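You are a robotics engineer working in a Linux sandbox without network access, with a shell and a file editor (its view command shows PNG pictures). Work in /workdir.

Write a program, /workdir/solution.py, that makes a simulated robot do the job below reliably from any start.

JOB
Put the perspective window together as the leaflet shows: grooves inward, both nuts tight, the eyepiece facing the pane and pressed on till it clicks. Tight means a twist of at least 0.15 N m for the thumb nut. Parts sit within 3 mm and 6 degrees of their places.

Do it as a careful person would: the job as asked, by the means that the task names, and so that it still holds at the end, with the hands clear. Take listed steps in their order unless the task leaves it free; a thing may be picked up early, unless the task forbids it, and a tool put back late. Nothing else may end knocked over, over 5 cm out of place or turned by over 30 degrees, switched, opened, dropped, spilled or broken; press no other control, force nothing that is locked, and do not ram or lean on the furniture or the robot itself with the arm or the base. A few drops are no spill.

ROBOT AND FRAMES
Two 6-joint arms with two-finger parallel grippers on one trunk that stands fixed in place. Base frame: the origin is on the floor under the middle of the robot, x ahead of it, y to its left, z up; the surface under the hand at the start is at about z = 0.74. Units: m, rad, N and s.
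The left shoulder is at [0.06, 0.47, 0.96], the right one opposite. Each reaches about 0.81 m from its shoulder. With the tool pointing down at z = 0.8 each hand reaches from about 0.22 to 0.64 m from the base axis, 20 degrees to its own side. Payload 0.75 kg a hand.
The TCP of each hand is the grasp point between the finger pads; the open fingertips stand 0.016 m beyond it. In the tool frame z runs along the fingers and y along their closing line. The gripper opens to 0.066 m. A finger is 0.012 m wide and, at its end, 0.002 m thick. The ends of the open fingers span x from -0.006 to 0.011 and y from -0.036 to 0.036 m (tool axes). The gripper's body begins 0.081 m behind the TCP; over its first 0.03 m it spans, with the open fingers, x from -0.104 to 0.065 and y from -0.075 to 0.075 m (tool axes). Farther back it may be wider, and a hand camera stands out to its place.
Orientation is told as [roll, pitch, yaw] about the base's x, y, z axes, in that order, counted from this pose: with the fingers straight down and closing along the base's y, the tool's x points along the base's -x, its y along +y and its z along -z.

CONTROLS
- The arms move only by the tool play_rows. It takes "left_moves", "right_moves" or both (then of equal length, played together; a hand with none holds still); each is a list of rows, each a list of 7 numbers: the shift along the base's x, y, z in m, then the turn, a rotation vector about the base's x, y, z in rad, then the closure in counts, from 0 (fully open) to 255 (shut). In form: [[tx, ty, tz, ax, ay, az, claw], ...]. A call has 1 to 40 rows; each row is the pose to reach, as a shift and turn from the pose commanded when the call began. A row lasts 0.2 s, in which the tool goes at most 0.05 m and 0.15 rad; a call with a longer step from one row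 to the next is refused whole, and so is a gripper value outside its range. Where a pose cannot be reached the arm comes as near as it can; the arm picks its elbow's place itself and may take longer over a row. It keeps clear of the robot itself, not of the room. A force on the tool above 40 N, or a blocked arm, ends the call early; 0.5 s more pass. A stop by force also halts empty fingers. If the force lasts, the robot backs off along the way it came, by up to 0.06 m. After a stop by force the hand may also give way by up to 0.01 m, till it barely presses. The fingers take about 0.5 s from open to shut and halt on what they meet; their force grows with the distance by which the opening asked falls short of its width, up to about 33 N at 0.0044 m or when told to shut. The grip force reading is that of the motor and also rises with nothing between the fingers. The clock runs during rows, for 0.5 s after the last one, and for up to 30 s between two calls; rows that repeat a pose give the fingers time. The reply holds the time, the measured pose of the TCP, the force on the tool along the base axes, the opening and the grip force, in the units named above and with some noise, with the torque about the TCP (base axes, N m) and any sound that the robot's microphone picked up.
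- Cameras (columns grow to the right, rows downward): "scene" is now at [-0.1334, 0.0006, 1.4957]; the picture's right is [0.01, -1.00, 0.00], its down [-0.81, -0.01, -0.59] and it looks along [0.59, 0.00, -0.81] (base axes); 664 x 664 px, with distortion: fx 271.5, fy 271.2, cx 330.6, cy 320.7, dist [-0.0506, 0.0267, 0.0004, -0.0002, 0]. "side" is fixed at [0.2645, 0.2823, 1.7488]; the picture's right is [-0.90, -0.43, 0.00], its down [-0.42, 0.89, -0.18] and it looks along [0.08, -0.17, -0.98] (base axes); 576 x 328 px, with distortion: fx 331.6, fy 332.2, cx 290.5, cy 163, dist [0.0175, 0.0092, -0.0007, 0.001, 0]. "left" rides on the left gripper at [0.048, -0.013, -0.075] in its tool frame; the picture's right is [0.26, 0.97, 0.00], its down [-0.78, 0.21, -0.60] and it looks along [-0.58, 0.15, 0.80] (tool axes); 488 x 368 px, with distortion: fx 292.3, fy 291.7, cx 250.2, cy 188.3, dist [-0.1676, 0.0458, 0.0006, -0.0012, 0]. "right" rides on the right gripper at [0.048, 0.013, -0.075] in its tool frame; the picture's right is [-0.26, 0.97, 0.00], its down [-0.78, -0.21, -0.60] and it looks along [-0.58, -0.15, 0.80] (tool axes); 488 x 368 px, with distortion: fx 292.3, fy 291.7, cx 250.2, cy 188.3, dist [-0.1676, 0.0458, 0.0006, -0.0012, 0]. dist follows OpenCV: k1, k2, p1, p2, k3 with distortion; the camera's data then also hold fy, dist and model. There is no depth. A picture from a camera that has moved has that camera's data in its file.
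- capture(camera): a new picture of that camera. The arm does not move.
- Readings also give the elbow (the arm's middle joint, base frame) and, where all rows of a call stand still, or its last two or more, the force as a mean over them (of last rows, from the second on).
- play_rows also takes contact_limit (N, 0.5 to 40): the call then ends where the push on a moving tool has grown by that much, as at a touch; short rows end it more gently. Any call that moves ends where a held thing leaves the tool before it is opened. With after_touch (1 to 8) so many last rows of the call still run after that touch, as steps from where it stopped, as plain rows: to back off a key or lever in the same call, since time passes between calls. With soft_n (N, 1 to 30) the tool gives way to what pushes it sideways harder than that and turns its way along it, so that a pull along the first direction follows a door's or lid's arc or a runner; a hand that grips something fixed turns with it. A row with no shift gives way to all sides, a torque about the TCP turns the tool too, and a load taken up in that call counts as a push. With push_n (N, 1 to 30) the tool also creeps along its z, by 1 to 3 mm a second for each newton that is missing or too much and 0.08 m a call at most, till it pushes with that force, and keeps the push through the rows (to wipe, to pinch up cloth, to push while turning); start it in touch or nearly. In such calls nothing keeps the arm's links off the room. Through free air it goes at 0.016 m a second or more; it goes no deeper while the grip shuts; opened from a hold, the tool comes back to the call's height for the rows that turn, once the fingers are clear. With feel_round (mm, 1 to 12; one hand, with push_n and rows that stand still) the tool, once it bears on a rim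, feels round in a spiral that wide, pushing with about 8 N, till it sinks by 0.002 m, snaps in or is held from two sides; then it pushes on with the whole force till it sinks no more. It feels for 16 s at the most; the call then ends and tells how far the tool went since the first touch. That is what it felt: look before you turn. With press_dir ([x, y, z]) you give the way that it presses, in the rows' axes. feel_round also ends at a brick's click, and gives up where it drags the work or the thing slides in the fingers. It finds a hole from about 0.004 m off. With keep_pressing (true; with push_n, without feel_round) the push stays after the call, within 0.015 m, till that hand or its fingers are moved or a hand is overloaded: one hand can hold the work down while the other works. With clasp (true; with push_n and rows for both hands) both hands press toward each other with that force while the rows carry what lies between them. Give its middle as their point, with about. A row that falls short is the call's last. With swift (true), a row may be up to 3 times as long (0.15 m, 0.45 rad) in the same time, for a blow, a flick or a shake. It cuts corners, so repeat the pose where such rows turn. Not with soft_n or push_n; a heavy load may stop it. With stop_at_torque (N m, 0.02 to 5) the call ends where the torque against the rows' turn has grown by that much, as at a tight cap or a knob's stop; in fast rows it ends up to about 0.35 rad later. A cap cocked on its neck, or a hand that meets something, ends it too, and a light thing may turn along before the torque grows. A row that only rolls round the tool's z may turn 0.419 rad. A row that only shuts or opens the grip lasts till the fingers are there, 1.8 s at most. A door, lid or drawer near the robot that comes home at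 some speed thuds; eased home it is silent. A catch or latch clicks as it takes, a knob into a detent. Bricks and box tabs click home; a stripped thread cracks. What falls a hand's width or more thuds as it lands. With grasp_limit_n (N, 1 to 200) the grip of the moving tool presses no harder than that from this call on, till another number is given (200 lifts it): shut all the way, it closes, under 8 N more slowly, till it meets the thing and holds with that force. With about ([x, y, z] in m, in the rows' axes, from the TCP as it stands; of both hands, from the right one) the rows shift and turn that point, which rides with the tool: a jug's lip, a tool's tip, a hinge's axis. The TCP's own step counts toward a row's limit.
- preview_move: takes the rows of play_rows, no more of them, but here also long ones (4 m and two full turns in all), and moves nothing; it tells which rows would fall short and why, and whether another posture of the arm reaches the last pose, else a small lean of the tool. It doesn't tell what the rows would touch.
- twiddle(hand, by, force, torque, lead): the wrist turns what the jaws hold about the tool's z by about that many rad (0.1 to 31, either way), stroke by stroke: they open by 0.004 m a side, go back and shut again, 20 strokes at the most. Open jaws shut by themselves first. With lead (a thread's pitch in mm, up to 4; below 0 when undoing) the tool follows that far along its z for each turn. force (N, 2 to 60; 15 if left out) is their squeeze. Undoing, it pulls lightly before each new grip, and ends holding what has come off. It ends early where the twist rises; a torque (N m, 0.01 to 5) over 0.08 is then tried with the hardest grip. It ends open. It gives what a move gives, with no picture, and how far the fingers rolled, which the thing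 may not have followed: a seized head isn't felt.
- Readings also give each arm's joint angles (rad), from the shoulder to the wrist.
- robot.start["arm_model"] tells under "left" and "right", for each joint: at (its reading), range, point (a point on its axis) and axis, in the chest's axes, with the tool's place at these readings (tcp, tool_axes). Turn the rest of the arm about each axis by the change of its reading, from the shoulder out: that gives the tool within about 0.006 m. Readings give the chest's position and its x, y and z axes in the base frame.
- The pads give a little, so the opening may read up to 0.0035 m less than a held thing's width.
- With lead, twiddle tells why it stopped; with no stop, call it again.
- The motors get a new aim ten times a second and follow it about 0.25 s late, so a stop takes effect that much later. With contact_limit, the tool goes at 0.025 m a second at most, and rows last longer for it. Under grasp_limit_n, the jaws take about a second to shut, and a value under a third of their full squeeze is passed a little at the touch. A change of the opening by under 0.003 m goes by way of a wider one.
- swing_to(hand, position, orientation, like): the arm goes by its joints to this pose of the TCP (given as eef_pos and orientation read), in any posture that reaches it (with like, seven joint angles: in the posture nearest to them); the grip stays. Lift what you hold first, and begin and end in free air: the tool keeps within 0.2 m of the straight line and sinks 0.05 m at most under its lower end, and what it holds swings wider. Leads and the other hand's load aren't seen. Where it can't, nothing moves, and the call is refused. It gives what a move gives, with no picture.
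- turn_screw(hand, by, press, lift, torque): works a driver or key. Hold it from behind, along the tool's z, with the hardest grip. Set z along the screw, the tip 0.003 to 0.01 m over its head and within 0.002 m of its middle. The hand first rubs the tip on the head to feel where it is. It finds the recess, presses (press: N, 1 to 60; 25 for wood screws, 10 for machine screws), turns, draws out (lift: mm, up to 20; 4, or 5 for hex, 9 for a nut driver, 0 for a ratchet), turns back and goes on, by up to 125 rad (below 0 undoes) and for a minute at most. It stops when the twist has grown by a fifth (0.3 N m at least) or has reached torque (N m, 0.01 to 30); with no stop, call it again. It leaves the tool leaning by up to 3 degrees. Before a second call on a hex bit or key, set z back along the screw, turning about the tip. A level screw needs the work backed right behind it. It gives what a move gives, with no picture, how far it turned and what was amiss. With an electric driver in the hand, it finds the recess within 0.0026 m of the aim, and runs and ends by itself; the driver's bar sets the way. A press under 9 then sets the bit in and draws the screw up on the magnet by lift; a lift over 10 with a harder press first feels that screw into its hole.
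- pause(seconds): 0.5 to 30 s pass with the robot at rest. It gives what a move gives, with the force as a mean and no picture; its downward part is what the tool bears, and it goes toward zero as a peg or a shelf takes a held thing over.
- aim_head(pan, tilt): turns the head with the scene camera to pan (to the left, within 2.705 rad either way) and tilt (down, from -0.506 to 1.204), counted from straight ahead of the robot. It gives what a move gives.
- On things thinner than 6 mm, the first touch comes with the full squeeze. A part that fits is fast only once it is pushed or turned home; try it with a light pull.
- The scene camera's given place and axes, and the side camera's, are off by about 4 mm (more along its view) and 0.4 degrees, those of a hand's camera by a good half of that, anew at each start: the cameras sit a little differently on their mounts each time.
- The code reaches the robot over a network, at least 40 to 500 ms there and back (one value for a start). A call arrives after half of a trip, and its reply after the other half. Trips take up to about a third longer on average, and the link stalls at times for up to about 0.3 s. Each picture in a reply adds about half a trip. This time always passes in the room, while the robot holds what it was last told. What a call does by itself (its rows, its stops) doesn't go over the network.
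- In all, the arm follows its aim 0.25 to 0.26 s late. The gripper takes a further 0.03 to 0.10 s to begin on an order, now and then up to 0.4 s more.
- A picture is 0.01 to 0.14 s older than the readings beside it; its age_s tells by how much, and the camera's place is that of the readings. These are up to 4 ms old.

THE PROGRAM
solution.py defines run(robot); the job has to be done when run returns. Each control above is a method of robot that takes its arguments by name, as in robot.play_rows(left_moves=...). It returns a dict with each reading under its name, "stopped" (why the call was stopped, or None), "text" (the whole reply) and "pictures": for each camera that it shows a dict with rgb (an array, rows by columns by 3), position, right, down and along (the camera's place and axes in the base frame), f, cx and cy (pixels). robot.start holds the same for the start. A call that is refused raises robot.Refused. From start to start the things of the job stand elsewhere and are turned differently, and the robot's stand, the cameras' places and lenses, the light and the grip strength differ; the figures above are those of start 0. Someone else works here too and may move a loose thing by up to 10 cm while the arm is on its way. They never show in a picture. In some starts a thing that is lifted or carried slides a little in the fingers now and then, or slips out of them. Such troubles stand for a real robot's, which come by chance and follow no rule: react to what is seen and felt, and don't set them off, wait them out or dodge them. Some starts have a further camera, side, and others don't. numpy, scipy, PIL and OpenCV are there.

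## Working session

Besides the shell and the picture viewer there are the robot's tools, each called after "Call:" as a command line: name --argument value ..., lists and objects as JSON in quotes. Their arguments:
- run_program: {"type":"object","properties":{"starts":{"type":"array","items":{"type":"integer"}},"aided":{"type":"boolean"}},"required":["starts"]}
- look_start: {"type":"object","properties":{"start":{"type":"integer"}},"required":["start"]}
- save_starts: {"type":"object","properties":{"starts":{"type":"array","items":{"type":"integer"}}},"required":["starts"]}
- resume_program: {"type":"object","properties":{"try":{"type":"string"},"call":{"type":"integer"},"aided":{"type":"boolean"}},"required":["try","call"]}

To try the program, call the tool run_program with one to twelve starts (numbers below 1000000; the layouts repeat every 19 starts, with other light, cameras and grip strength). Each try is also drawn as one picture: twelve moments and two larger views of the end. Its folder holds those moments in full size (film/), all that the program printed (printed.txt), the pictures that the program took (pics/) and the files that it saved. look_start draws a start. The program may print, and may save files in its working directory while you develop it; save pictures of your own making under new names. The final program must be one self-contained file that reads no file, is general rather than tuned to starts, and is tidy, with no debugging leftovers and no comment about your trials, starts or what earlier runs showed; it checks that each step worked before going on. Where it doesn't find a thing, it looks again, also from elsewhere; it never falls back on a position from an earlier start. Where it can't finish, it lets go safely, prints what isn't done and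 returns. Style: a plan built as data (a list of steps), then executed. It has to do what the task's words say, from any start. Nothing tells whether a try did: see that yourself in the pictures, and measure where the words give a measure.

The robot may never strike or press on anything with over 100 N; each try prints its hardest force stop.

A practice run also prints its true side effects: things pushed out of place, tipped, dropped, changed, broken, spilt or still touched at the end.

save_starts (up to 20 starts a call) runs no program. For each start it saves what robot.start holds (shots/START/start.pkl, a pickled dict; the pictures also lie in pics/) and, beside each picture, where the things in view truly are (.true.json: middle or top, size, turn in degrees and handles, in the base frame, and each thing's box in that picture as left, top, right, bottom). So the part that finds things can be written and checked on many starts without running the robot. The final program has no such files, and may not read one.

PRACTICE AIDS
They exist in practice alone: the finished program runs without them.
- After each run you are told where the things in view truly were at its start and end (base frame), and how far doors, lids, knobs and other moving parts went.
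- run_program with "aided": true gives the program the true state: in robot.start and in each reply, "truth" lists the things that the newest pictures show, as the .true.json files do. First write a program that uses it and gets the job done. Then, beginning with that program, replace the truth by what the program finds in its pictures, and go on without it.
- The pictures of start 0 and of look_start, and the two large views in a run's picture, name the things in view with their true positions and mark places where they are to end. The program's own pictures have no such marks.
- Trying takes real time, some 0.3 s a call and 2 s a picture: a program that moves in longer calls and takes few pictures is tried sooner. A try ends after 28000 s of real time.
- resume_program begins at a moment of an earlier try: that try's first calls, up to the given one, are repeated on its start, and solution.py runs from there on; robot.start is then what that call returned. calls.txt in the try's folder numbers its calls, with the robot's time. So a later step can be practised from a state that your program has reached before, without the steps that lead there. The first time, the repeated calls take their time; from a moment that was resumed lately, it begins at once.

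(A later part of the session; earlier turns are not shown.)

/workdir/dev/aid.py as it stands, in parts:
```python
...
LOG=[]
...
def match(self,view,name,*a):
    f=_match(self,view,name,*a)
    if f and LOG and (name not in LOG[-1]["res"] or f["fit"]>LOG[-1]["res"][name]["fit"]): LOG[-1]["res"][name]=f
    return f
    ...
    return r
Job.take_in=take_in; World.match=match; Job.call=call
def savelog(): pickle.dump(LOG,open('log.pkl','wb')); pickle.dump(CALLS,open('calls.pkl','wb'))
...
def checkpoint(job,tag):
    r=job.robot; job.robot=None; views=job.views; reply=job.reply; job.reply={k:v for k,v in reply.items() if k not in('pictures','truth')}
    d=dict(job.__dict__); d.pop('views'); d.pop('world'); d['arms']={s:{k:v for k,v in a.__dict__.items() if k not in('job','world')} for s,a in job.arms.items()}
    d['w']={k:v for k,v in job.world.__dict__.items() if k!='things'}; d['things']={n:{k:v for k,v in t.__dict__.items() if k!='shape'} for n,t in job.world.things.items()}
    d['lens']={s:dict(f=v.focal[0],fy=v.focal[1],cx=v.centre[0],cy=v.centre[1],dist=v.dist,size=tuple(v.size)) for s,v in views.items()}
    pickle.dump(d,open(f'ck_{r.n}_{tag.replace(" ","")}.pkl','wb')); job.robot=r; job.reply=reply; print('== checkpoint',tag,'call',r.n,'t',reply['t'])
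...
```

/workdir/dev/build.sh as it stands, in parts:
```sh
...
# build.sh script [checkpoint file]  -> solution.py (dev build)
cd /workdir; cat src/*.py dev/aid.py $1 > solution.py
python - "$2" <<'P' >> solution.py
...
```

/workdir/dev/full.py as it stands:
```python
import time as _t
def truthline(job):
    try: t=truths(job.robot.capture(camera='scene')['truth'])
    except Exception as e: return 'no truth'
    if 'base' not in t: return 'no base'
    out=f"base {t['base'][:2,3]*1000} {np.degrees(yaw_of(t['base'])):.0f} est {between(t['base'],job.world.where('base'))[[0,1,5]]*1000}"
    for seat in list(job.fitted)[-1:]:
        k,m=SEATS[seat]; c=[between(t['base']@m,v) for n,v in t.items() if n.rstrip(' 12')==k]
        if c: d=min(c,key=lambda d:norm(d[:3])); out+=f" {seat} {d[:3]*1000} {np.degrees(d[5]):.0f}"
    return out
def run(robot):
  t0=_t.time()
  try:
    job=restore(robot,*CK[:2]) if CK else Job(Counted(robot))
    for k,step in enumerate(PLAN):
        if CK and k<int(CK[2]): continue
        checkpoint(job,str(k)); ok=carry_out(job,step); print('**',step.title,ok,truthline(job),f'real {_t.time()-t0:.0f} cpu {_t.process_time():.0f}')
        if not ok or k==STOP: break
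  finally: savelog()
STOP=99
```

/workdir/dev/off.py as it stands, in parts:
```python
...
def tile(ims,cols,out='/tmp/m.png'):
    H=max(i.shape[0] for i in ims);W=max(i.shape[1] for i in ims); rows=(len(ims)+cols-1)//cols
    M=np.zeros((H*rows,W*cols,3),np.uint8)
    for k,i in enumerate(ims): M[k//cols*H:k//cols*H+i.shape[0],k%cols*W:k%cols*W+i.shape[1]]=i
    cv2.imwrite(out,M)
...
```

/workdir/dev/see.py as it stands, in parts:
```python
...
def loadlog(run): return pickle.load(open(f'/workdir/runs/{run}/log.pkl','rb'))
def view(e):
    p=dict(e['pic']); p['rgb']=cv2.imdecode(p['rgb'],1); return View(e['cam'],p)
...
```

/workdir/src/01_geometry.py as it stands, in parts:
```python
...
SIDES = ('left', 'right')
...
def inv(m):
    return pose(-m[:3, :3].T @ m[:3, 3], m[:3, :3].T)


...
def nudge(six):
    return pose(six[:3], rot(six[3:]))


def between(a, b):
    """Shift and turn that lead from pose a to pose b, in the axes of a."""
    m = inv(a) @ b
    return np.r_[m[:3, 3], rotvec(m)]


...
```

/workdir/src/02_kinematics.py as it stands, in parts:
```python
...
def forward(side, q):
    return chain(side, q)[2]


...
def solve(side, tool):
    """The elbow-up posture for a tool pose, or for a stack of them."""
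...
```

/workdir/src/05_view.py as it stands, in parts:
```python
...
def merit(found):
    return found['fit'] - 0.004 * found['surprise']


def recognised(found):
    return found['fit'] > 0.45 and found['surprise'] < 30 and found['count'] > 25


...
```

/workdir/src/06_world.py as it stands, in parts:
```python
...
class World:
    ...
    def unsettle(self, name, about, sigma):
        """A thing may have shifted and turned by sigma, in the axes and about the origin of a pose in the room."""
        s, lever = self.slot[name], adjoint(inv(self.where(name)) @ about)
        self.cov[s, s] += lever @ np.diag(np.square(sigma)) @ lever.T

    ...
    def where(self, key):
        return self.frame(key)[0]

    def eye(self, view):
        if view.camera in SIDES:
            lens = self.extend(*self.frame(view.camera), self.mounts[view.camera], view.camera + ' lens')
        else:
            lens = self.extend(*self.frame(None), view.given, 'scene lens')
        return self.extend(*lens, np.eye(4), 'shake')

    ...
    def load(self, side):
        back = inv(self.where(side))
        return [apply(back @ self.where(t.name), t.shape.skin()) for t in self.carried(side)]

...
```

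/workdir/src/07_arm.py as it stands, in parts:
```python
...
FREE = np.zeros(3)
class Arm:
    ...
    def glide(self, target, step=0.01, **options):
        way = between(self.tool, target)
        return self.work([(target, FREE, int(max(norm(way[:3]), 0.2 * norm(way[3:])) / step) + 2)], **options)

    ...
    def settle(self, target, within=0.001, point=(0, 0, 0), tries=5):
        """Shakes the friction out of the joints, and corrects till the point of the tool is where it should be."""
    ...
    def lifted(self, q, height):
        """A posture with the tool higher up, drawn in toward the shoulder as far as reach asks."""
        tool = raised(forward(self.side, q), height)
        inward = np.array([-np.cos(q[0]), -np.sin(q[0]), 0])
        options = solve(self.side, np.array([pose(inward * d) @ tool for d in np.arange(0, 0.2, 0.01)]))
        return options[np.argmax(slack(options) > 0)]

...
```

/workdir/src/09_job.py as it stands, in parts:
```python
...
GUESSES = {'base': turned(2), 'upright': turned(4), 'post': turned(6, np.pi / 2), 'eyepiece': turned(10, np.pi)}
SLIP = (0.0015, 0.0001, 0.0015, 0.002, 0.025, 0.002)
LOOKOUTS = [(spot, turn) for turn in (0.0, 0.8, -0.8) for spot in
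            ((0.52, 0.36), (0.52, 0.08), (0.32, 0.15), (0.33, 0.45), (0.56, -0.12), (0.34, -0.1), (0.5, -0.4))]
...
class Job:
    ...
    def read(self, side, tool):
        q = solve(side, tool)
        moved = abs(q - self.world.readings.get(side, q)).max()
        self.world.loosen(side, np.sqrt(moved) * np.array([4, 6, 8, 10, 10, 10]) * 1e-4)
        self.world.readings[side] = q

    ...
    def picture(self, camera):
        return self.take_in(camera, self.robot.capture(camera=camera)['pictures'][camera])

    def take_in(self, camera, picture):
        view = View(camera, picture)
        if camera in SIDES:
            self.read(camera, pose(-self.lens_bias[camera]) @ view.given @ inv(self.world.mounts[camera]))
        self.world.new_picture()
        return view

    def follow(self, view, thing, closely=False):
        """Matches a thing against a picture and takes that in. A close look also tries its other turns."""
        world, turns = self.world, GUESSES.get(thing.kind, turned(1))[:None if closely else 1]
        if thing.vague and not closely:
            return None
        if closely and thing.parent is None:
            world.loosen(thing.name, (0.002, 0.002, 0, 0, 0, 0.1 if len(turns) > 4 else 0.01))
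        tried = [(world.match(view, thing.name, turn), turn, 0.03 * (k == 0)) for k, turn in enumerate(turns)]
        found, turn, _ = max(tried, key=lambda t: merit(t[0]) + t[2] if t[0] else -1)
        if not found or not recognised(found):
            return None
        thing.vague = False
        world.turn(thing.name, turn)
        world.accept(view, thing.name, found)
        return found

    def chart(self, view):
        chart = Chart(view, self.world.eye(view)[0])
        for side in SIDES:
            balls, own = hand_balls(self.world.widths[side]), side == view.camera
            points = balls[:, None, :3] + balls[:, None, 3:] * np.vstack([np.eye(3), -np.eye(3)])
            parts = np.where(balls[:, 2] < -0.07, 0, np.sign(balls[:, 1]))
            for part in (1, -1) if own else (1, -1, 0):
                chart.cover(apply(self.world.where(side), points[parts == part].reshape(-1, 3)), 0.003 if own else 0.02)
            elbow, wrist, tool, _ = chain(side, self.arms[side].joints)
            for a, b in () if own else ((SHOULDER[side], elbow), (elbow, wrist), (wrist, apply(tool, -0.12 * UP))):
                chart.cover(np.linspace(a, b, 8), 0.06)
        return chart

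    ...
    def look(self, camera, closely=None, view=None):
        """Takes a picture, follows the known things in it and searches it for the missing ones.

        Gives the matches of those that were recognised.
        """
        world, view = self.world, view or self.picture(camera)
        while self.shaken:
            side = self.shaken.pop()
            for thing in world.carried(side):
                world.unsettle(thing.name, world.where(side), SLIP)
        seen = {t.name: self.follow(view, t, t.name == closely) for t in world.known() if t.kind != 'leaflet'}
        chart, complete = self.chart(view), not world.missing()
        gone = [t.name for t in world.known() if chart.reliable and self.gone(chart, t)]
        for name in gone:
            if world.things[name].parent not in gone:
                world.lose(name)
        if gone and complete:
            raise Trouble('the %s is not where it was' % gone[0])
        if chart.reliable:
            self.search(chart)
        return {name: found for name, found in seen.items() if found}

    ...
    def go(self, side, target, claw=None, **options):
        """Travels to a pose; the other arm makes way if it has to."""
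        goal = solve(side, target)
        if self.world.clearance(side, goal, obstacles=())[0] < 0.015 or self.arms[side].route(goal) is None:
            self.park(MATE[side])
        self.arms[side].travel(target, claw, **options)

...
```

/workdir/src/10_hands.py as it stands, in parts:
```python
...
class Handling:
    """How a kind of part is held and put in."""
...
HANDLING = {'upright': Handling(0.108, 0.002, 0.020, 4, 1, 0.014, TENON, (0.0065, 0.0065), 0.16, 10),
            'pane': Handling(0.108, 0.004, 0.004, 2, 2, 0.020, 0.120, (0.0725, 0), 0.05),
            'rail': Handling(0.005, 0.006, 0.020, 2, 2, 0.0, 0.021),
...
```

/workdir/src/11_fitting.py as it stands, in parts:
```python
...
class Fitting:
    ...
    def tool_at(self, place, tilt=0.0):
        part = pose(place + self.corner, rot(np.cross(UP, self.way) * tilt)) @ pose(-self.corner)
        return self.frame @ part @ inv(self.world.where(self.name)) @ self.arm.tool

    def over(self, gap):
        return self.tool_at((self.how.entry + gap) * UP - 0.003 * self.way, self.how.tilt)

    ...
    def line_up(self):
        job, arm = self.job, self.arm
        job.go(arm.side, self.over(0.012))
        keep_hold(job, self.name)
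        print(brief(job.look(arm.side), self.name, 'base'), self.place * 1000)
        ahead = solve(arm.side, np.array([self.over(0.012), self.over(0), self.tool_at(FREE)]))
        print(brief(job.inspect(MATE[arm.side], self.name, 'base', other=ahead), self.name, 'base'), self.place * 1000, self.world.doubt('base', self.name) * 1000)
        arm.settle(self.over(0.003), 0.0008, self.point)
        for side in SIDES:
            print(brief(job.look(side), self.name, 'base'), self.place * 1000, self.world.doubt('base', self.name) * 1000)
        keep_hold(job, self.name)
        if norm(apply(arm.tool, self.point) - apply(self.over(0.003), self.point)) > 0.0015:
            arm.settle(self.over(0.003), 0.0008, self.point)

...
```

```bash
cd /workdir && cat runs/027_start6/printed.txt | head -40; python dev/see.py 027_start6 | head -60
```

```text
== checkpoint 0 call 2 t 2.0
** find the parts True base [400. -13.] 96 est [-0.1 -3.1  0.5] real 37 cpu 16
== checkpoint 1 call 13 t 33.1
stand 1.9557707768908048 1.9557707768908048 [403.1 -12.8] 96.02647200636741
** set the base within reach True base [400. -13.] 96 est [-0.1 -3.1  0.5] real 50 cpu 24
== checkpoint 2 call 14 t 33.1
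carry upright 1 left 0.23 [-0.4  0.  -0.9]
upright 1:0.70/0 base:0.96/0 [-1.6 -2.8 27.7]
upright 1:0.68/3 base:0.91/2 [-1.7 -2.5 27.2] [0.3 0.2 0.2 1.8 3.2 3.6]
upright 1:0.75/0 base:0.94/1 [-1.9 -2.9 16.7] [0.5 0.2 0.3 1.8 4.5 3.3]
upright 1:0.67/1 base:0.91/1 [-1.9 -2.8 16.7] [0.3 0.2 0.2 1.6 3.2 3.3]
     at [-1.8 -4.6 12.8] [-122.8  113.4   -6.3] 
     at [-0.6 -2.3 12.8] [-120.4  115.8   -0.6] 
     at [ 2.1  0.9 11.4] [-111.5  107.4   -4.5] 
     at [2.2 1.3 8.2] [-109.5  102.9    0.8] 
     at [4.2 4.2 2.8] [ 1.1 -9.3 -2.9] 
     at [3.9 3.9 0.1] [-3.3 -0.2 -4.7] 
     at [ 4.7  3.2 -0.1] [-10.6  -4.1  -3.2] 
     at [4.4 3.3 0.6] [-6.  -0.2 -5.4] 
   sits upright 1:0.82/0 base:0.86/1 [ 0.2  0.  -0.  -0.3 -2.4  1.6]
** put the first upright in its place True base [399. -13.] 95 est [ 1.4 -3.2  0.6] first upright [1.  0.7 0. ] 0 real 120 cpu 36
== checkpoint 3 call 46 t 115.7
carry upright 2 left 0.03 [ 0.  0. -1.]
upright 2:0.57/0 base:0.93/1 [ 0.5 -2.6 26.6]
upright 2:0.65/0 base:0.78/3 [ 1.1 -2.1 27. ] [0.2 0.2 0.2 2.6 1.5 3.8]
upright 2:0.55/0 base:0.92/1 [ 1.2 -2.2 15.6] [0.1 0.2 0.3 2.7 1.6 3.7]
upright 2:0.72/3 base:0.77/1 [ 1.3 -2.1 15.9] [0.1 0.2 0.2 2.6 1.4 3.7]
     at [ 2.7 -1.2 13. ] [-108.6 -116.3    0.1] 
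     at [-1.  -0.4  9.6] [-115.8 -109.2   -1.9] 
     at [-3.   0.1  5.3] [-0.4  8.2 -0.6] 
     at [-2.9  0.5  0.8] [2.6 3.2 1.4] 
     at [-2.  -0.1  0.3] [-4.4 -5.9  2.4] 
     at [-2.  -0.1  1. ] [-0.4  2.1  4.4] 
   sits upright 2:0.66/1 base:0.73/0 [-0.1  0.1  0.2  4.4 -0.6 23.7]
** put the second upright in its place True base [398. -10.] 94 est [ 0.3 -3.5  8.8] second upright [0.5 0.2 0. ] 0 real 186 cpu 47
== checkpoint 4 call 77 t 191.9
carry pane right 0.07 [ 0.1  0.  -1. ]
pane:- base:0.86/1 [  2.9   0.6 130.6]
pane:0.68/16 base:0.91/1 [ -5.4  -3.1 132.2] [0.3 0.5 0.3 4.9 3.1 4.7]
   [235.5] play_rows {} stopped: stopped in row 9 (right hand): the held thing left the tool; the commanded pose is now the measured one | 
0 6.6 scene base:0.94/2 upright holder:0.90/2 pane holder:0.85/4 rail rest:0.66/0 nut 1:0.95/0 nut 2:0.92/0 post:0.63/3 eyepiece:0.31/0
1 6.6 left base:0.87/1 upright holder:0.81/3 upright 2:0.71/1
2 20.6 left base:0.76/4 pane holder:0.86/0 rail rest:0.77/1 rail:0.56/2 nut 1:0.80/1
3 26.3 right base:0.86/7 pane holder:0.82/8 rail rest:0.68/2 rail:0.78/11 pane:0.63/1
4 33.1 right base:0.87/2 upright holder:0.93/1 upright 1:0.55/0 upright 2:0.72/1 nut 1:0.94/1 nut 2:0.96/0
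5 52.2 left base:0.81/0 upright holder:0.72/1 upright 1:0.71/0 upright 2:0.72/1 nut 2:0.96/0
6 57.8 left upright 1:0.67/1 upright 2:0.88/3
7 70.2 left upright holder:0.94/0 upright 1:0.72/2 upright 2:0.94/3
8 77.4 left base:0.96/0 pane holder:0.92/0 rail rest:0.68/2 upright 1:0.70/0
9 84.2 right base:0.91/2 pane holder:0.89/0 rail rest:0.70/1 rail:0.86/1 upright 1:0.68/3 nut 1:0.72/0
10 92.3 left base:0.94/1 pane holder:0.92/0 upright 1:0.75/0
11 92.3 right base:0.91/1 pane holder:0.90/0 rail rest:0.73/0 rail:0.87/0 upright 1:0.67/1
12 115.7 right base:0.86/1 pane holder:0.87/0 rail rest:0.71/0 rail:0.87/0 upright 1:0.82/0 nut 1:0.83/0
13 127.9 left base:0.55/1 upright holder:0.91/1 upright 2:0.62/1
14 133.3 left base:0.85/1 upright holder:0.81/1 pane holder:0.90/0 upright 2:0.56/1 nut 2:0.95/0
15 143.6 left base:0.87/0 upright holder:0.94/0 upright 2:0.51/1 nut 2:0.72/0
16 150.6 left base:0.93/1 upright 1:0.73/1 upright 2:0.57/0
17 158.3 right base:0.78/3 upright holder:0.94/1 pane holder:0.86/0 upright 1:0.56/0 upright 2:0.65/0 nut 1:0.86/1 nut 2:0.88/1
18 171.9 left base:0.92/1 upright 1:0.69/0 upright 2:0.55/0
19 171.9 right base:0.77/1 upright holder:0.96/0 pane holder:0.86/0 upright 1:0.58/0 upright 2:0.72/3 nut 1:0.86/0 nut 2:0.87/1
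20 191.9 right base:0.73/0 upright holder:0.96/0 pane holder:0.85/0 upright 1:0.50/0 upright 2:0.66/1 nut 1:0.84/1 nut 2:0.87/0
21 202.4 right pane holder:0.80/2 pane:0.76/1
22 209.6 right base:0.85/1 pane holder:0.90/2 rail:0.93/0
23 219.3 right pane holder:0.97/1 rail:0.93/0
24 224.3 right base:0.86/1 upright 2:0.71/1 nut 1:0.92/1 nut 2:0.91/0
25 231.8 left base:0.91/1 upright holder:0.93/0 pane holder:0.88/0 rail rest:0.70/0 rail:0.75/1 upright 1:0.47/17 upright 2:0.73/1 pane:0.68/16 nut 2:0.90/0
26 243.8 left base:0.71/0 upright holder:0.93/0 pane holder:0.89/0 rail rest:0.72/0 rail:0.75/0 upright 1:0.80/23 upright 2:0.80/3 pane:0.10/2 nut 2:0.95/0
27 243.8 right base:0.76/0 upright 2:0.93/1 nut 1:0.92/0 nut 2:0.91/0
28 255.1 scene base:0.82/0 upright holder:0.92/0 pane holder:0.86/0 rail rest:0.58/0 rail:0.87/4 upright 1:0.61/0 upright 2:0.52/0 nut 1:0.93/1 nut 2:0.92/0
29 259.8 left upright holder:0.93/0 nut 2:0.91/1
30 263.4 left base:0.82/0 upright holder:0.82/0 upright 1:0.63/0 upright 2:0.75/2 nut 2:0.88/0
31 266.9 left base:0.78/1 upright holder:0.97/1 upright 2:0.68/1
32 271.0 left upright holder:0.94/1
33 276.8 right base:0.69/1 pane holder:0.94/0 nut 2:0.92/0
34 280.5 right base:0.86/1 pane holder:0.89/1 rail:0.80/0
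35 284.6 right pane holder:0.97/1
36 290.2 left upright holder:0.67/0
37 294.5 left base:0.72/0 upright holder:0.95/0 upright 2:0.80/0
38 298.4 left base:0.50/0 upright holder:0.87/0 nut 1:0.89/0 nut 2:0.93/0
39 302.4 left upright holder:0.82/1
40 309.1 right base:0.89/0 pane holder:0.94/0 upright 1:0.81/1 upright 2:0.98/0 nut 1:0.74/0
41 312.8 right base:0.52/0 pane holder:0.85/0
42 316.9 right pane holder:0.72/2 rail rest:0.83/4 rail:0.90/1
43 323.6 left upright holder:0.96/1
44 327.0 left base:0.82/0 pane holder:0.95/0 upright 2:0.54/1 nut 1:0.86/2 nut 2:0.84/1
45 330.6 left base:0.81/1 upright holder:0.91/2 upright 1:0.65/0 upright 2:0.73/0 nut 1:0.91/0 nut 2:0.95/1
46 335.0 left upright holder:0.93/1 nut 2:0.92/0
47 342.1 right base:0.72/1 pane holder:0.91/1 upright 1:0.76/1
48 346.2 right base:0.84/0 pane holder:0.92/0 rail rest:0.66/1 rail:0.70/0 upright 2:0.87/1 nut 1:0.89/1 nut 2:0.92/0
49 350.6 right pane holder:0.99/2 rail rest:0.65/1 rail:0.91/0
50 355.4 scene base:0.82/0 upright holder:0.93/0 pane holder:0.88/0 rail rest:0.57/1 rail:0.87/1 upright 1:0.59/0 upright 2:0.52/0 nut 1:0.92/0 nut 2:0.92/0
51 359.8 left upright holder:0.92/1 nut 2:0.96/0
52 363.1 left base:0.80/0 upright holder:0.84/0 upright 1:0.65/0 upright 2:0.76/0 nut 2:0.93/0
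53 366.0 left base:0.76/0 upright holder:0.97/1 upright 2:0.67/1
54 370.1 left upright holder:0.91/1
55 375.9 right base:0.72/0 pane holder:0.93/0 nut 2:0.92/0
56 378.9 right base:0.86/1 pane holder:0.89/0 rail rest:0.77/0 rail:0.77/0
57 382.9 right pane holder:0.98/0
58 388.4 left upright holder:0.66/0
59 392.4 left base:0.73/0 upright holder:0.95/0 upright 2:0.81/0
```

View /workdir/runs/027_start6/film.png

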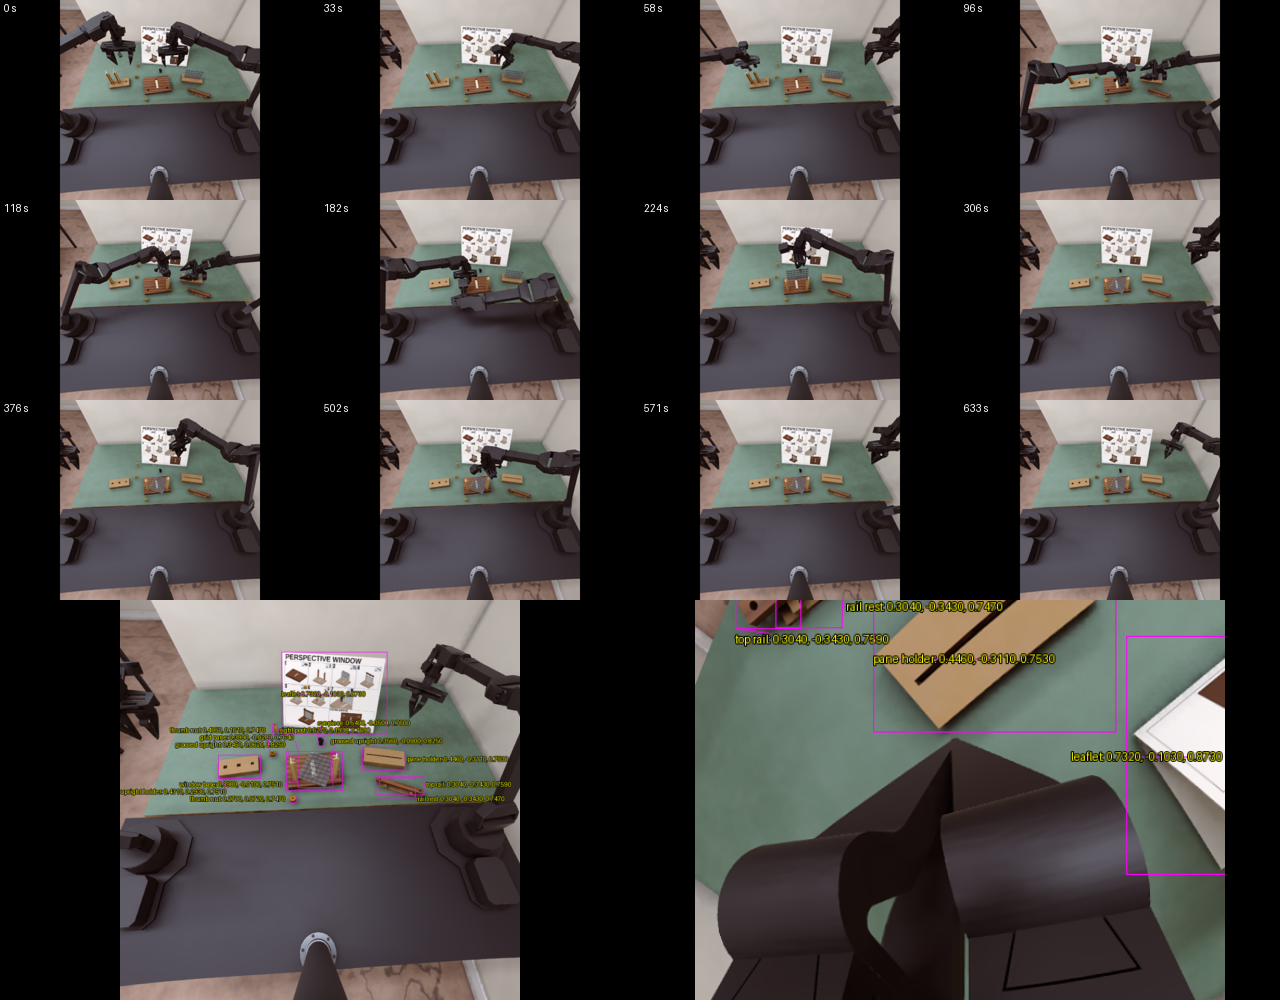

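```bash
cd /workdir && python dev/see.py 027_start6 3 1.2 22 23 24 25 26 27; python - <<'P'
from dev.calls import *
C=load('027_start6')
for i,c in enumerate(C):
    r=c['r']
    if 200<r['t']<246: print(i,r['t'],c['c'],[k for k in c['kw']],len(c['kw'].get('right_moves',c['kw'].get('left_moves',[]))),r['right_eef_pos'],r['right_width'],r['right_gripper_force'],r['right_force'],r['stopped'],r.get('heard'))
P
```

```text
53 202.4 play_rows ['right_moves'] 15 [0.3816, -0.2589, 0.9242] 0.066 0.1 [0.5, 1.2, 2.4] None None
54 209.6 play_rows ['right_moves'] 28 [0.446, -0.3098, 0.9055] 0.028 0.0 [4.6, 1.7, -1.0] None None
55 212.2 play_rows ['right_moves'] 7 [0.4469, -0.3119, 0.8595] 0.028 0.1 [0.8, 1.3, 3.8] None None
56 214.7 play_rows ['right_moves'] 9 [0.4462, -0.3114, 0.8579] 0.028 0.0 [3.1, 1.6, -1.2] None None
57 216.2 play_rows ['right_moves', 'grasp_limit_n'] 3 [0.4463, -0.3115, 0.8579] 0.0032 32.6 [2.1, 0.3, 0.5] None None
58 219.3 play_rows ['right_moves'] 12 [0.4458, -0.3128, 0.9021] 0.0032 32.8 [0.6, 0.5, -6.0] None None
59 224.3 play_rows ['right_moves'] 17 [0.3505, -0.0211, 1.0073] 0.0032 33.1 [-2.3, -2.9, -2.9] None None
60 231.8 play_rows ['left_moves'] 20 [0.351, -0.0209, 1.0084] 0.0032 32.7 [-2.2, -2.2, -2.1] None None
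61 235.5 play_rows ['right_moves'] 9 [0.3506, -0.0194, 1.001] 0.0 25.4 [2.3, 3.9, 1.7] stopped in row 9 (right hand): the held thing left the tool; the commanded pose is now the measured one None
62 236.3 swing_to ['hand', 'position', 'orientation'] 0 [0.3502, -0.0202, 1.0007] 0.0 26.0 [-0.9, -1.9, -2.2] None None
63 238.8 play_rows ['right_moves'] 9 [0.3508, -0.0214, 1.0025] 0.0 26.0 [2.6, 4.0, -0.9] None None
64 241.3 play_rows ['right_moves'] 9 [0.3513, -0.0202, 1.0053] 0.0 26.1 [3.1, 4.3, -0.7] None None
65 243.8 play_rows ['right_moves'] 9 [0.351, -0.0211, 1.0052] 0.0 25.7 [2.7, 2.5, -1.3] None None
```

View /tmp/m.png

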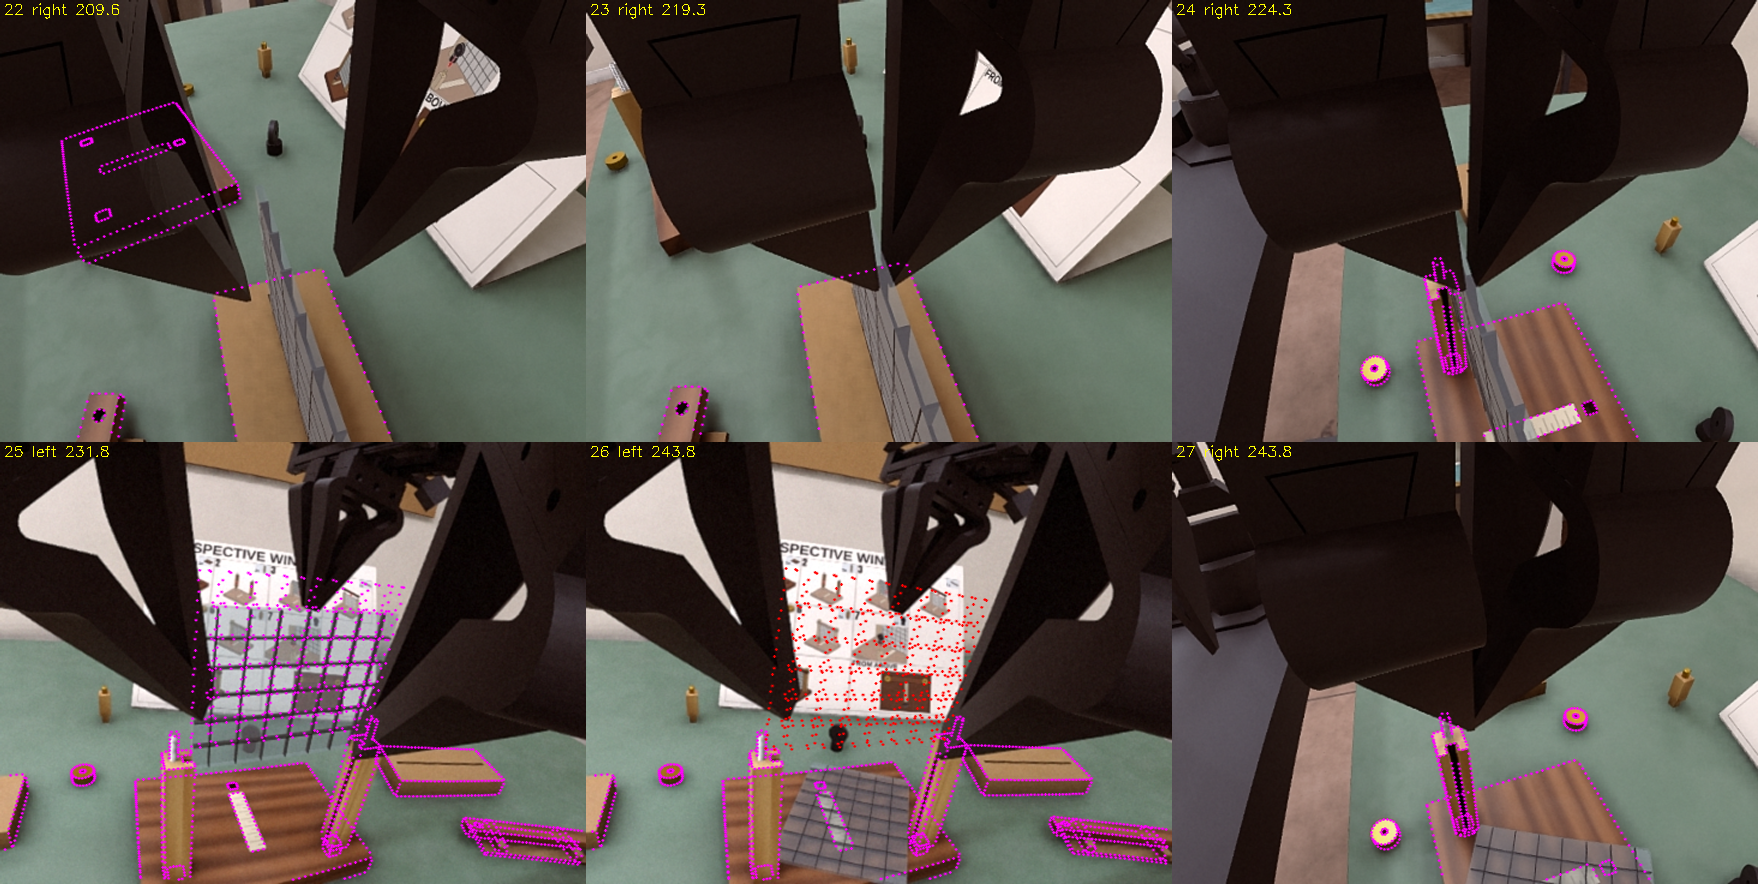

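```bash
cd /workdir && python - <<'P'
from dev.see import *
L=loadlog('027_start6')
ims=[]
for i,box in ((23,(170,180,370,368)),(24,(160,180,360,368)),(25,(140,100,380,330)),(26,(140,100,380,330))):
    im=view(L[i]).rgb[::-1,::-1,::-1][box[1]:box[3],box[0]:box[2]]
    im=(255*(im/255.)**.7).astype(np.uint8)
    ims.append(cv2.resize(im,None,fx=3.2,fy=3.2,interpolation=cv2.INTER_CUBIC))
tile(ims,2)
P
cat runs/027_start6/calls.txt | sed -n 72,96p | cut -c1-200
```

```text
72 183.8 s play_rows
73 185.5 s play_rows
74 187.4 s play_rows
75 191.9 s play_rows
76 192.0 s capture
77 193.3 s capture
78 197.6 s play_rows
79 202.4 s play_rows
80 202.6 s capture
81 209.6 s play_rows
82 209.8 s capture
83 212.2 s play_rows
84 214.7 s play_rows
85 216.2 s play_rows
86 219.3 s play_rows
87 219.5 s capture
88 224.3 s play_rows
89 224.5 s capture
90 231.8 s play_rows
91 232.0 s capture
92 235.5 s play_rows
93 236.3 s swing_to
94 238.8 s play_rows
95 241.3 s play_rows
96 243.8 s play_rows
```

View /tmp/m.png

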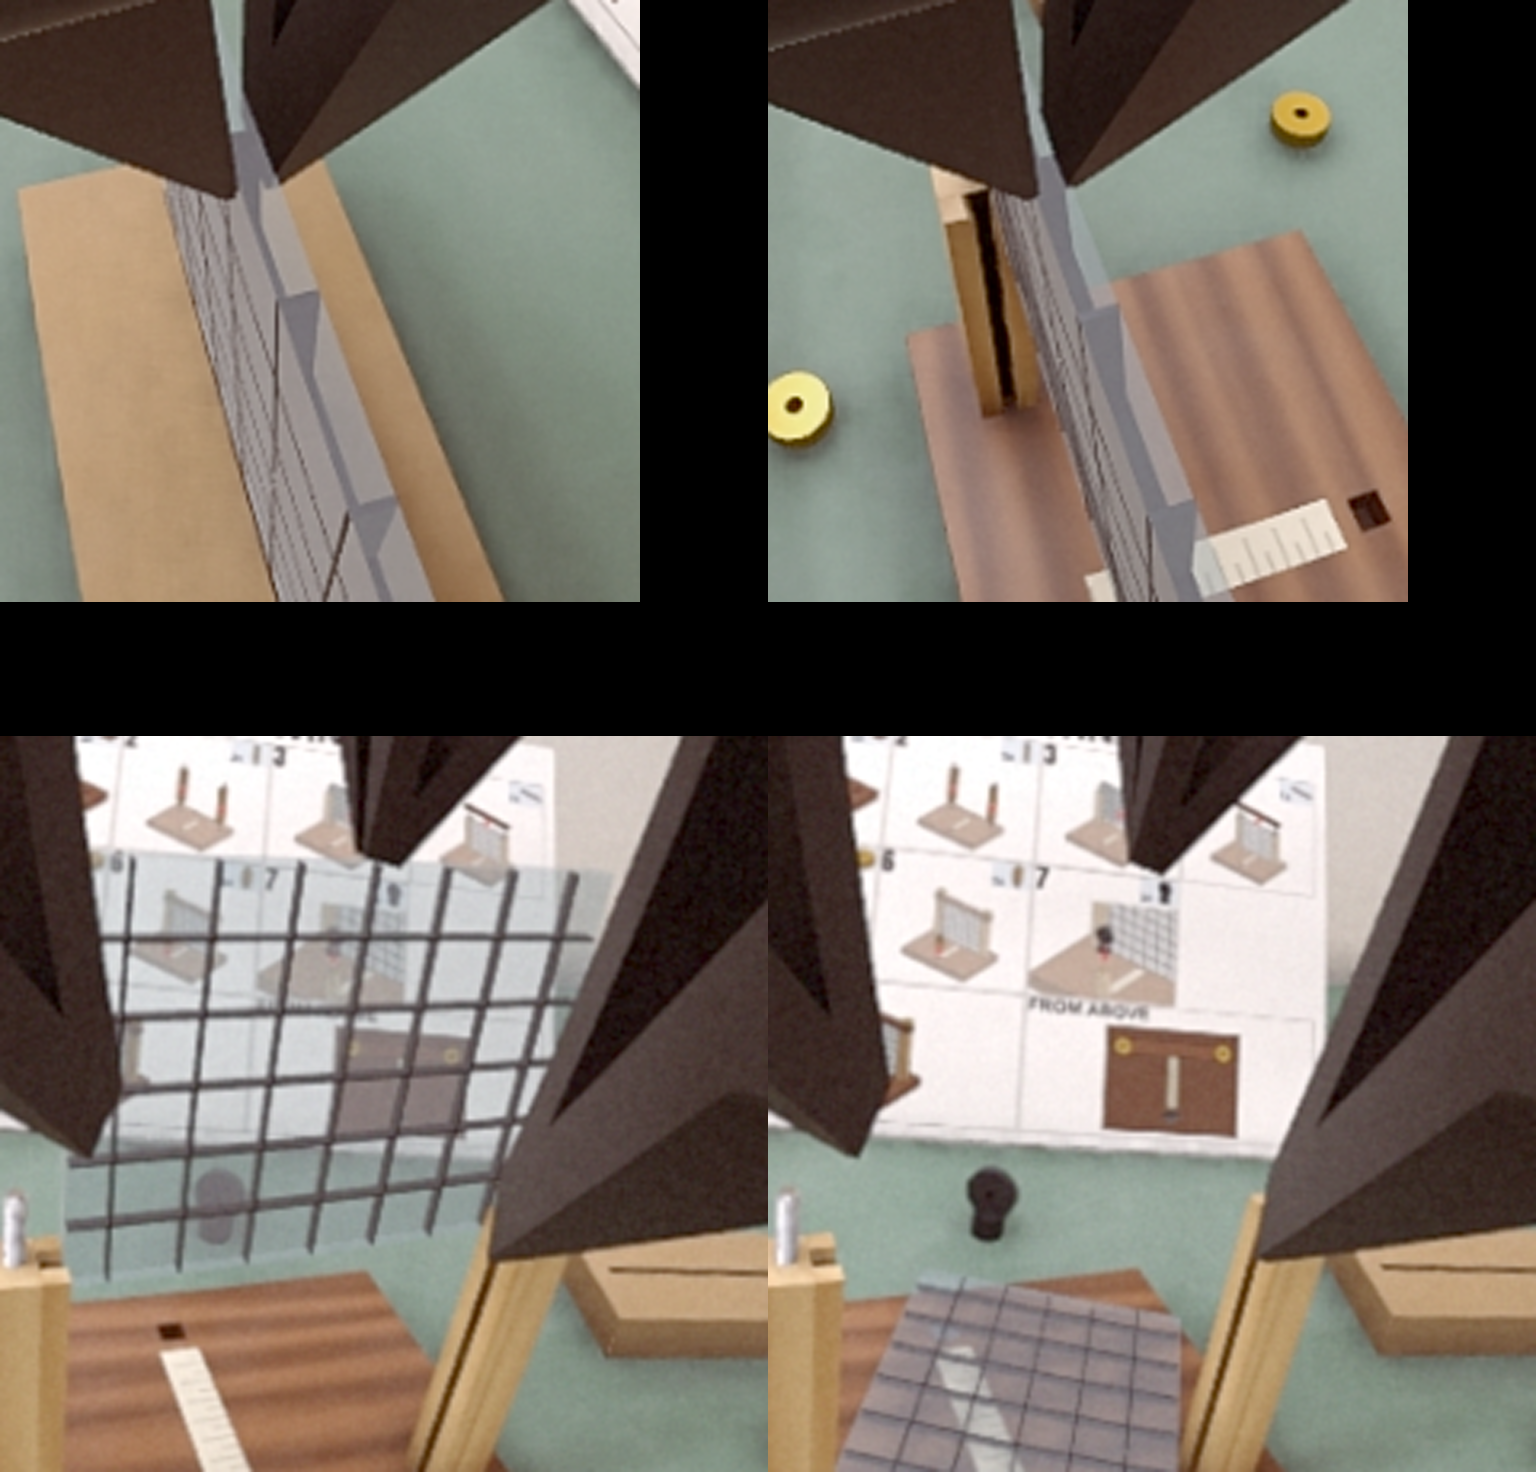

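```bash
cd /workdir && ls runs | tr '\n' ' '; python - <<'P'
from dev.see import *
np.set_printoptions(precision=1,suppress=True,linewidth=200)
for run in ('019_start6','020_start6','027_start6'):
    try: L=loadlog(run)
    except Exception as e: print(run,e); continue
    print(run)
    for i,e in enumerate(L):
        s=e['before']; names=list(s['th'])
        for n,(p,a,*_) in s['th'].items():
            if p in SIDES:
                k=6+names.index(n); m=a@nudge(s['x'][6*k:6*k+6]); t=inv(m)
                f=e['res'].get(n)
                print(i,e['t'],e['cam'],n,p,'tcp in part (before)',t[:3,3]*1000,'fit',f and (round(f['fit'],2),round(f['surprise'])), s['wd'][p])
P
```

```text
002_start0 003_start0 004_start0 005_start0 006_start0 007_start0 008_start0 009_start0 009_start6 009_start7 010_start0 010_start6 011_start0 011_start6 012_start0 013_start12 014_start8 015_start6 016_start6 017_start6 018_start6 019_start6 020_start6 021_start6 022_start6 023_start6 024_start6 025_start6 026_start1 026_start11 026_start14 026_start17 026_start3 026_start9 027_start6 019_start6
8 66.0 left upright 1 left tcp in part (before) [  0.9   0.  109.1] fit (0.71, 1) 0.0192
9 72.8 left upright 1 left tcp in part (before) [  0.5  -0.1 108.7] fit (0.71, 0) 0.0192
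10 77.7 right upright 1 left tcp in part (before) [  0.5  -0.1 108.7] fit (0.51, 13) 0.0192
11 86.0 left upright 1 left tcp in part (before) [  1.3   0.  109. ] fit (0.72, 1) 0.0192
12 86.0 right upright 1 left tcp in part (before) [  0.7  -0.  108.8] fit (0.55, 2) 0.0192
16 133.5 left upright 2 left tcp in part (before) [  0.   -0.2 109.1] fit (0.54, 1) 0.0188
17 140.1 left upright 2 left tcp in part (before) [ -0.3  -0.1 108.7] fit (0.61, 0) 0.0188
18 140.1 right upright 2 left tcp in part (before) [ -0.4  -0.1 108.8] fit None 0.0188
19 151.9 left upright 2 left tcp in part (before) [ -0.4  -0.1 108.8] fit (0.6, 0) 0.0188
20 151.9 right upright 2 left tcp in part (before) [ -0.4  -0.2 108.9] fit None 0.0188
020_start6
2 199.2 right pane right tcp in part (before) [  0.9  -0.  111. ] fit None 0.0032
3 204.0 right pane right tcp in part (before) [  0.9  -0.  111.2] fit None 0.0032
4 210.1 left pane right tcp in part (before) [  0.8  -0.  111. ] fit (0.86, 2) 0.0032
5 223.7 left pane right tcp in part (before) [  1.6   0.4 112.2] fit (0.85, 0) 0.0032
6 223.7 right pane right tcp in part (before) [  1.3   0.5 112. ] fit None 0.0032
10 276.9 right rail right tcp in part (before) [ 0.6  0.  11. ] fit (0.71, 2) 0.0188
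11 284.6 right rail right tcp in part (before) [ 1.   0.7 10.8] fit (0.62, 1) 0.0188
12 289.1 left rail right tcp in part (before) [ 1.4  0.6 11.6] fit (0.84, 4) 0.0188
13 302.7 left rail right tcp in part (before) [ 1.   0.6 11.3] fit (0.84, 0) 0.0188
14 302.7 right rail right tcp in part (before) [ 0.9  0.5 11. ] fit (0.64, 3) 0.0188
027_start6
7 70.2 left upright 1 left tcp in part (before) [  1.6  -0.1 109.2] fit (0.72, 2) 0.0192
8 77.4 left upright 1 left tcp in part (before) [  0.5   0.1 108.7] fit (0.7, 0) 0.0192
9 84.2 right upright 1 left tcp in part (before) [  0.    0.1 108.7] fit (0.68, 3) 0.0192
10 92.3 left upright 1 left tcp in part (before) [  0.3   0.1 108.7] fit (0.75, 0) 0.0192
11 92.3 right upright 1 left tcp in part (before) [ -0.    0.1 108.5] fit (0.67, 1) 0.0192
15 143.6 left upright 2 left tcp in part (before) [ -0.   -0.6 109.1] fit (0.51, 1) 0.0188
16 150.6 left upright 2 left tcp in part (before) [ -0.1  -0.4 108.7] fit (0.57, 0) 0.0188
17 158.3 right upright 2 left tcp in part (before) [ -0.1  -0.4 108.7] fit (0.65, 0) 0.0188
18 171.9 left upright 2 left tcp in part (before) [ -0.2  -0.4 108.5] fit (0.55, 0) 0.0188
19 171.9 right upright 2 left tcp in part (before) [ -0.2  -0.6 108.8] fit (0.72, 3) 0.0188
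23 219.3 right pane right tcp in part (before) [ -0.1  -0.  111. ] fit None 0.0032
24 224.3 right pane right tcp in part (before) [ -0.1  -0.  111.2] fit None 0.0032
25 231.8 left pane right tcp in part (before) [ -0.1  -0.  111.1] fit (0.68, 16) 0.0032
26 243.8 left pane right tcp in part (before) [ -0.2   0.  115.7] fit (0.1, 2) 0.0
27 243.8 right pane right tcp in part (before) [ -0.2   0.1 115.8] fit None 0.0
```

```bash
cd /workdir && python - <<'P'
import json,glob
t=json.load(open(sorted(glob.glob('shots/6/pics/*scene*.true.json')+glob.glob('shots/6/*scene*.true.json'))[0]))
print(json.dumps(t[:4] if isinstance(t,list) else t)[:1500])
P
ls runs/027_start6 runs/027_start6/film; tail -3 runs/027_start6/printed.txt
```

```text
{"time_s": 0.0, "things": [{"name": "window base", "centre": [0.4, -0.013, 0.751], "size": [0.21, 0.156, 0.022], "yaw": 96.0, "tilt": 0, "foot_top_z": [0.74, 0.762], "box": [276, 251, 370, 316]}, {"name": "grooved upright", "centre": [0.426, 0.348, 0.825], "size": [0.02, 0.02, 0.155], "yaw": -173.0, "tilt": 0, "foot_top_z": [0.748, 0.903], "box": [150, 234, 179, 281]}, {"name": "grooved upright", "centre": [0.432, 0.293, 0.825], "size": [0.02, 0.02, 0.155], "yaw": -173.0, "tilt": 0, "foot_top_z": [0.748, 0.903], "box": [176, 232, 202, 277]}, {"name": "grid pane", "centre": [0.447, -0.311, 0.805], "size": [0.145, 0.004, 0.119], "yaw": -101.0, "tilt": 0, "foot_top_z": [0.746, 0.865], "box": [410, 227, 482, 264]}, {"name": "top rail", "centre": [0.304, -0.343, 0.759], "size": [0.184, 0.02, 0.01], "yaw": -113.0, "tilt": 0, "foot_top_z": [0.754, 0.764], "box": [424, 293, 504, 323]}, {"name": "sight post", "centre": [0.627, 0.153, 0.769], "size": [0.016, 0.016, 0.058], "yaw": -174.0, "tilt": 0, "foot_top_z": [0.74, 0.798], "box": [253, 205, 261, 222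]}, {"name": "thumb nut", "centre": [0.495, 0.161, 0.747], "size": [0.025, 0.024, 0.014], "yaw": 35.0, "tilt": 0, "foot_top_z": [0.74, 0.754], "box": [248, 251, 258, 261]}, {"name": "thumb nut", "centre": [0.27, 0.072, 0.747], "size": [0.025, 0.024, 0.014], "yaw": 73.0, "tilt": 0, "foot_top_z": [0.74, 0.754], "box": [281, 324, 292, 336]}, {"name": "eyepiece", "centre": [0.549, -0.05, 0.76], "size": [0.028, 0.018, 0.04], "yaw": 53.0, "til
runs/027_start6:
calls.pkl
calls.txt
ck_13_1.pkl
ck_14_2.pkl
ck_2_0.pkl
ck_46_3.pkl
ck_77_4.pkl
film
film.png
log.pkl
pics
printed.txt
solution.py

runs/027_start6/film:
00_0s.png
01_33s.png
02_58s.png
03_96s.png
04_118s.png
05_182s.png
06_224s.png
07_306s.png
08_376s.png
09_502s.png
10_571s.png
11_633s.png
put the pane in its place: cannot find the pane
put the pane in its place: cannot find the pane
** put the pane in its place False base [398. -10.] 94 est [ 1.  -3.6  8.8] second upright [0.5 0.2 0. ] 0 real 574 cpu 146
```

```bash
cd /workdir && python - <<'P'
import re
def sub(f,a,b):
    s=open(f).read(); assert s.count(a)==1,(f,a,s.count(a)); open(f,'w').write(s.replace(a,b))
sub('src/09_job.py',"""        if not found or not recognised(found):
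            return None
        thing.vague""","""        if thing.parent in SIDES:
            found = self.allow_for_slide(view, thing, found)
        if not recognised(found):
            return None
        thing.vague""")
sub('src/09_job.py',"""    def chart(self, view):""",'''    def allow_for_slide(self, view, thing, found):
        """A held thing may have slid far in the fingers; that match is taken where it is clearly better."""
        world, cov = self.world, self.world.cov.copy()
        world.unsettle(thing.name, world.where(thing.parent), SLIDE)
        slid = world.match(view, thing.name)
        if recognised(slid) and slid['fit'] > max(found['fit'] + 0.08 if found else 0, 0.55):
            print('   SLID', thing.name, between(inv(world.eye(view)[0]) @ world.where(thing.name), slid['pose']) * 1000, found and found['fit'], slid['fit'])
            return slid
        world.cov = cov
        return found

    def chart(self, view):''')
sub('src/09_job.py',"SLIP = (0.0015, 0.0001, 0.0015, 0.002, 0.025, 0.002)\n","CREEP = (0.0015, 0.0001, 0.0015, 0.002, 0.025, 0.002)\nSLIDE = (0.005, 0.0001, 0.012, 0.002, 0.1, 0.002)\n")
sub('src/09_job.py',"world.where(side), SLIP)","world.where(side), CREEP)")
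sub('src/05_view.py',"return found['fit'] > 0.45","return bool(found) and found['fit'] > 0.45")
sub('src/10_hands.py',"'pane': Handling(0.108,","'pane': Handling(0.09,")
sub('src/11_fitting.py',"""        job.go(arm.side, self.over(0.012))
""","""        job.go(arm.side, forward(arm.side, arm.lifted(solve(arm.side, self.over(0)), 0.03)))
""")
sub('src/11_fitting.py',"""        ahead = solve(arm.side, np.array([self.over(0.012), self.over(0), self.tool_at(FREE)]))
""","""        ahead = solve(arm.side, np.array([arm.tool, self.over(0), self.tool_at(FREE)]))
""")
sub('src/11_fitting.py',"""        arm.settle(self.over(0.003), 0.0008, self.point)
        for side""","""        arm.glide(self.over(0.005))
        arm.settle(self.over(0.003), 0.0008, self.point)
        for side""")
sub('dev/aid.py',"Job.take_in=take_in;","""def picture(self,camera):
    r=self.robot.capture(camera=camera); v=self.take_in(camera,r['pictures'][camera]); LOG[-1]['truth']=r.get('truth'); return v
Job.picture=picture
Job.take_in=take_in;""")
sub('dev/full.py',"        checkpoint(job,str(k));","        step.attempts=ATTEMPTS; checkpoint(job,str(k));")
sub('dev/full.py',"STOP=99","STOP=99; ATTEMPTS=2")
P
dev/build.sh dev/full.py
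```

```text
(no output)
```

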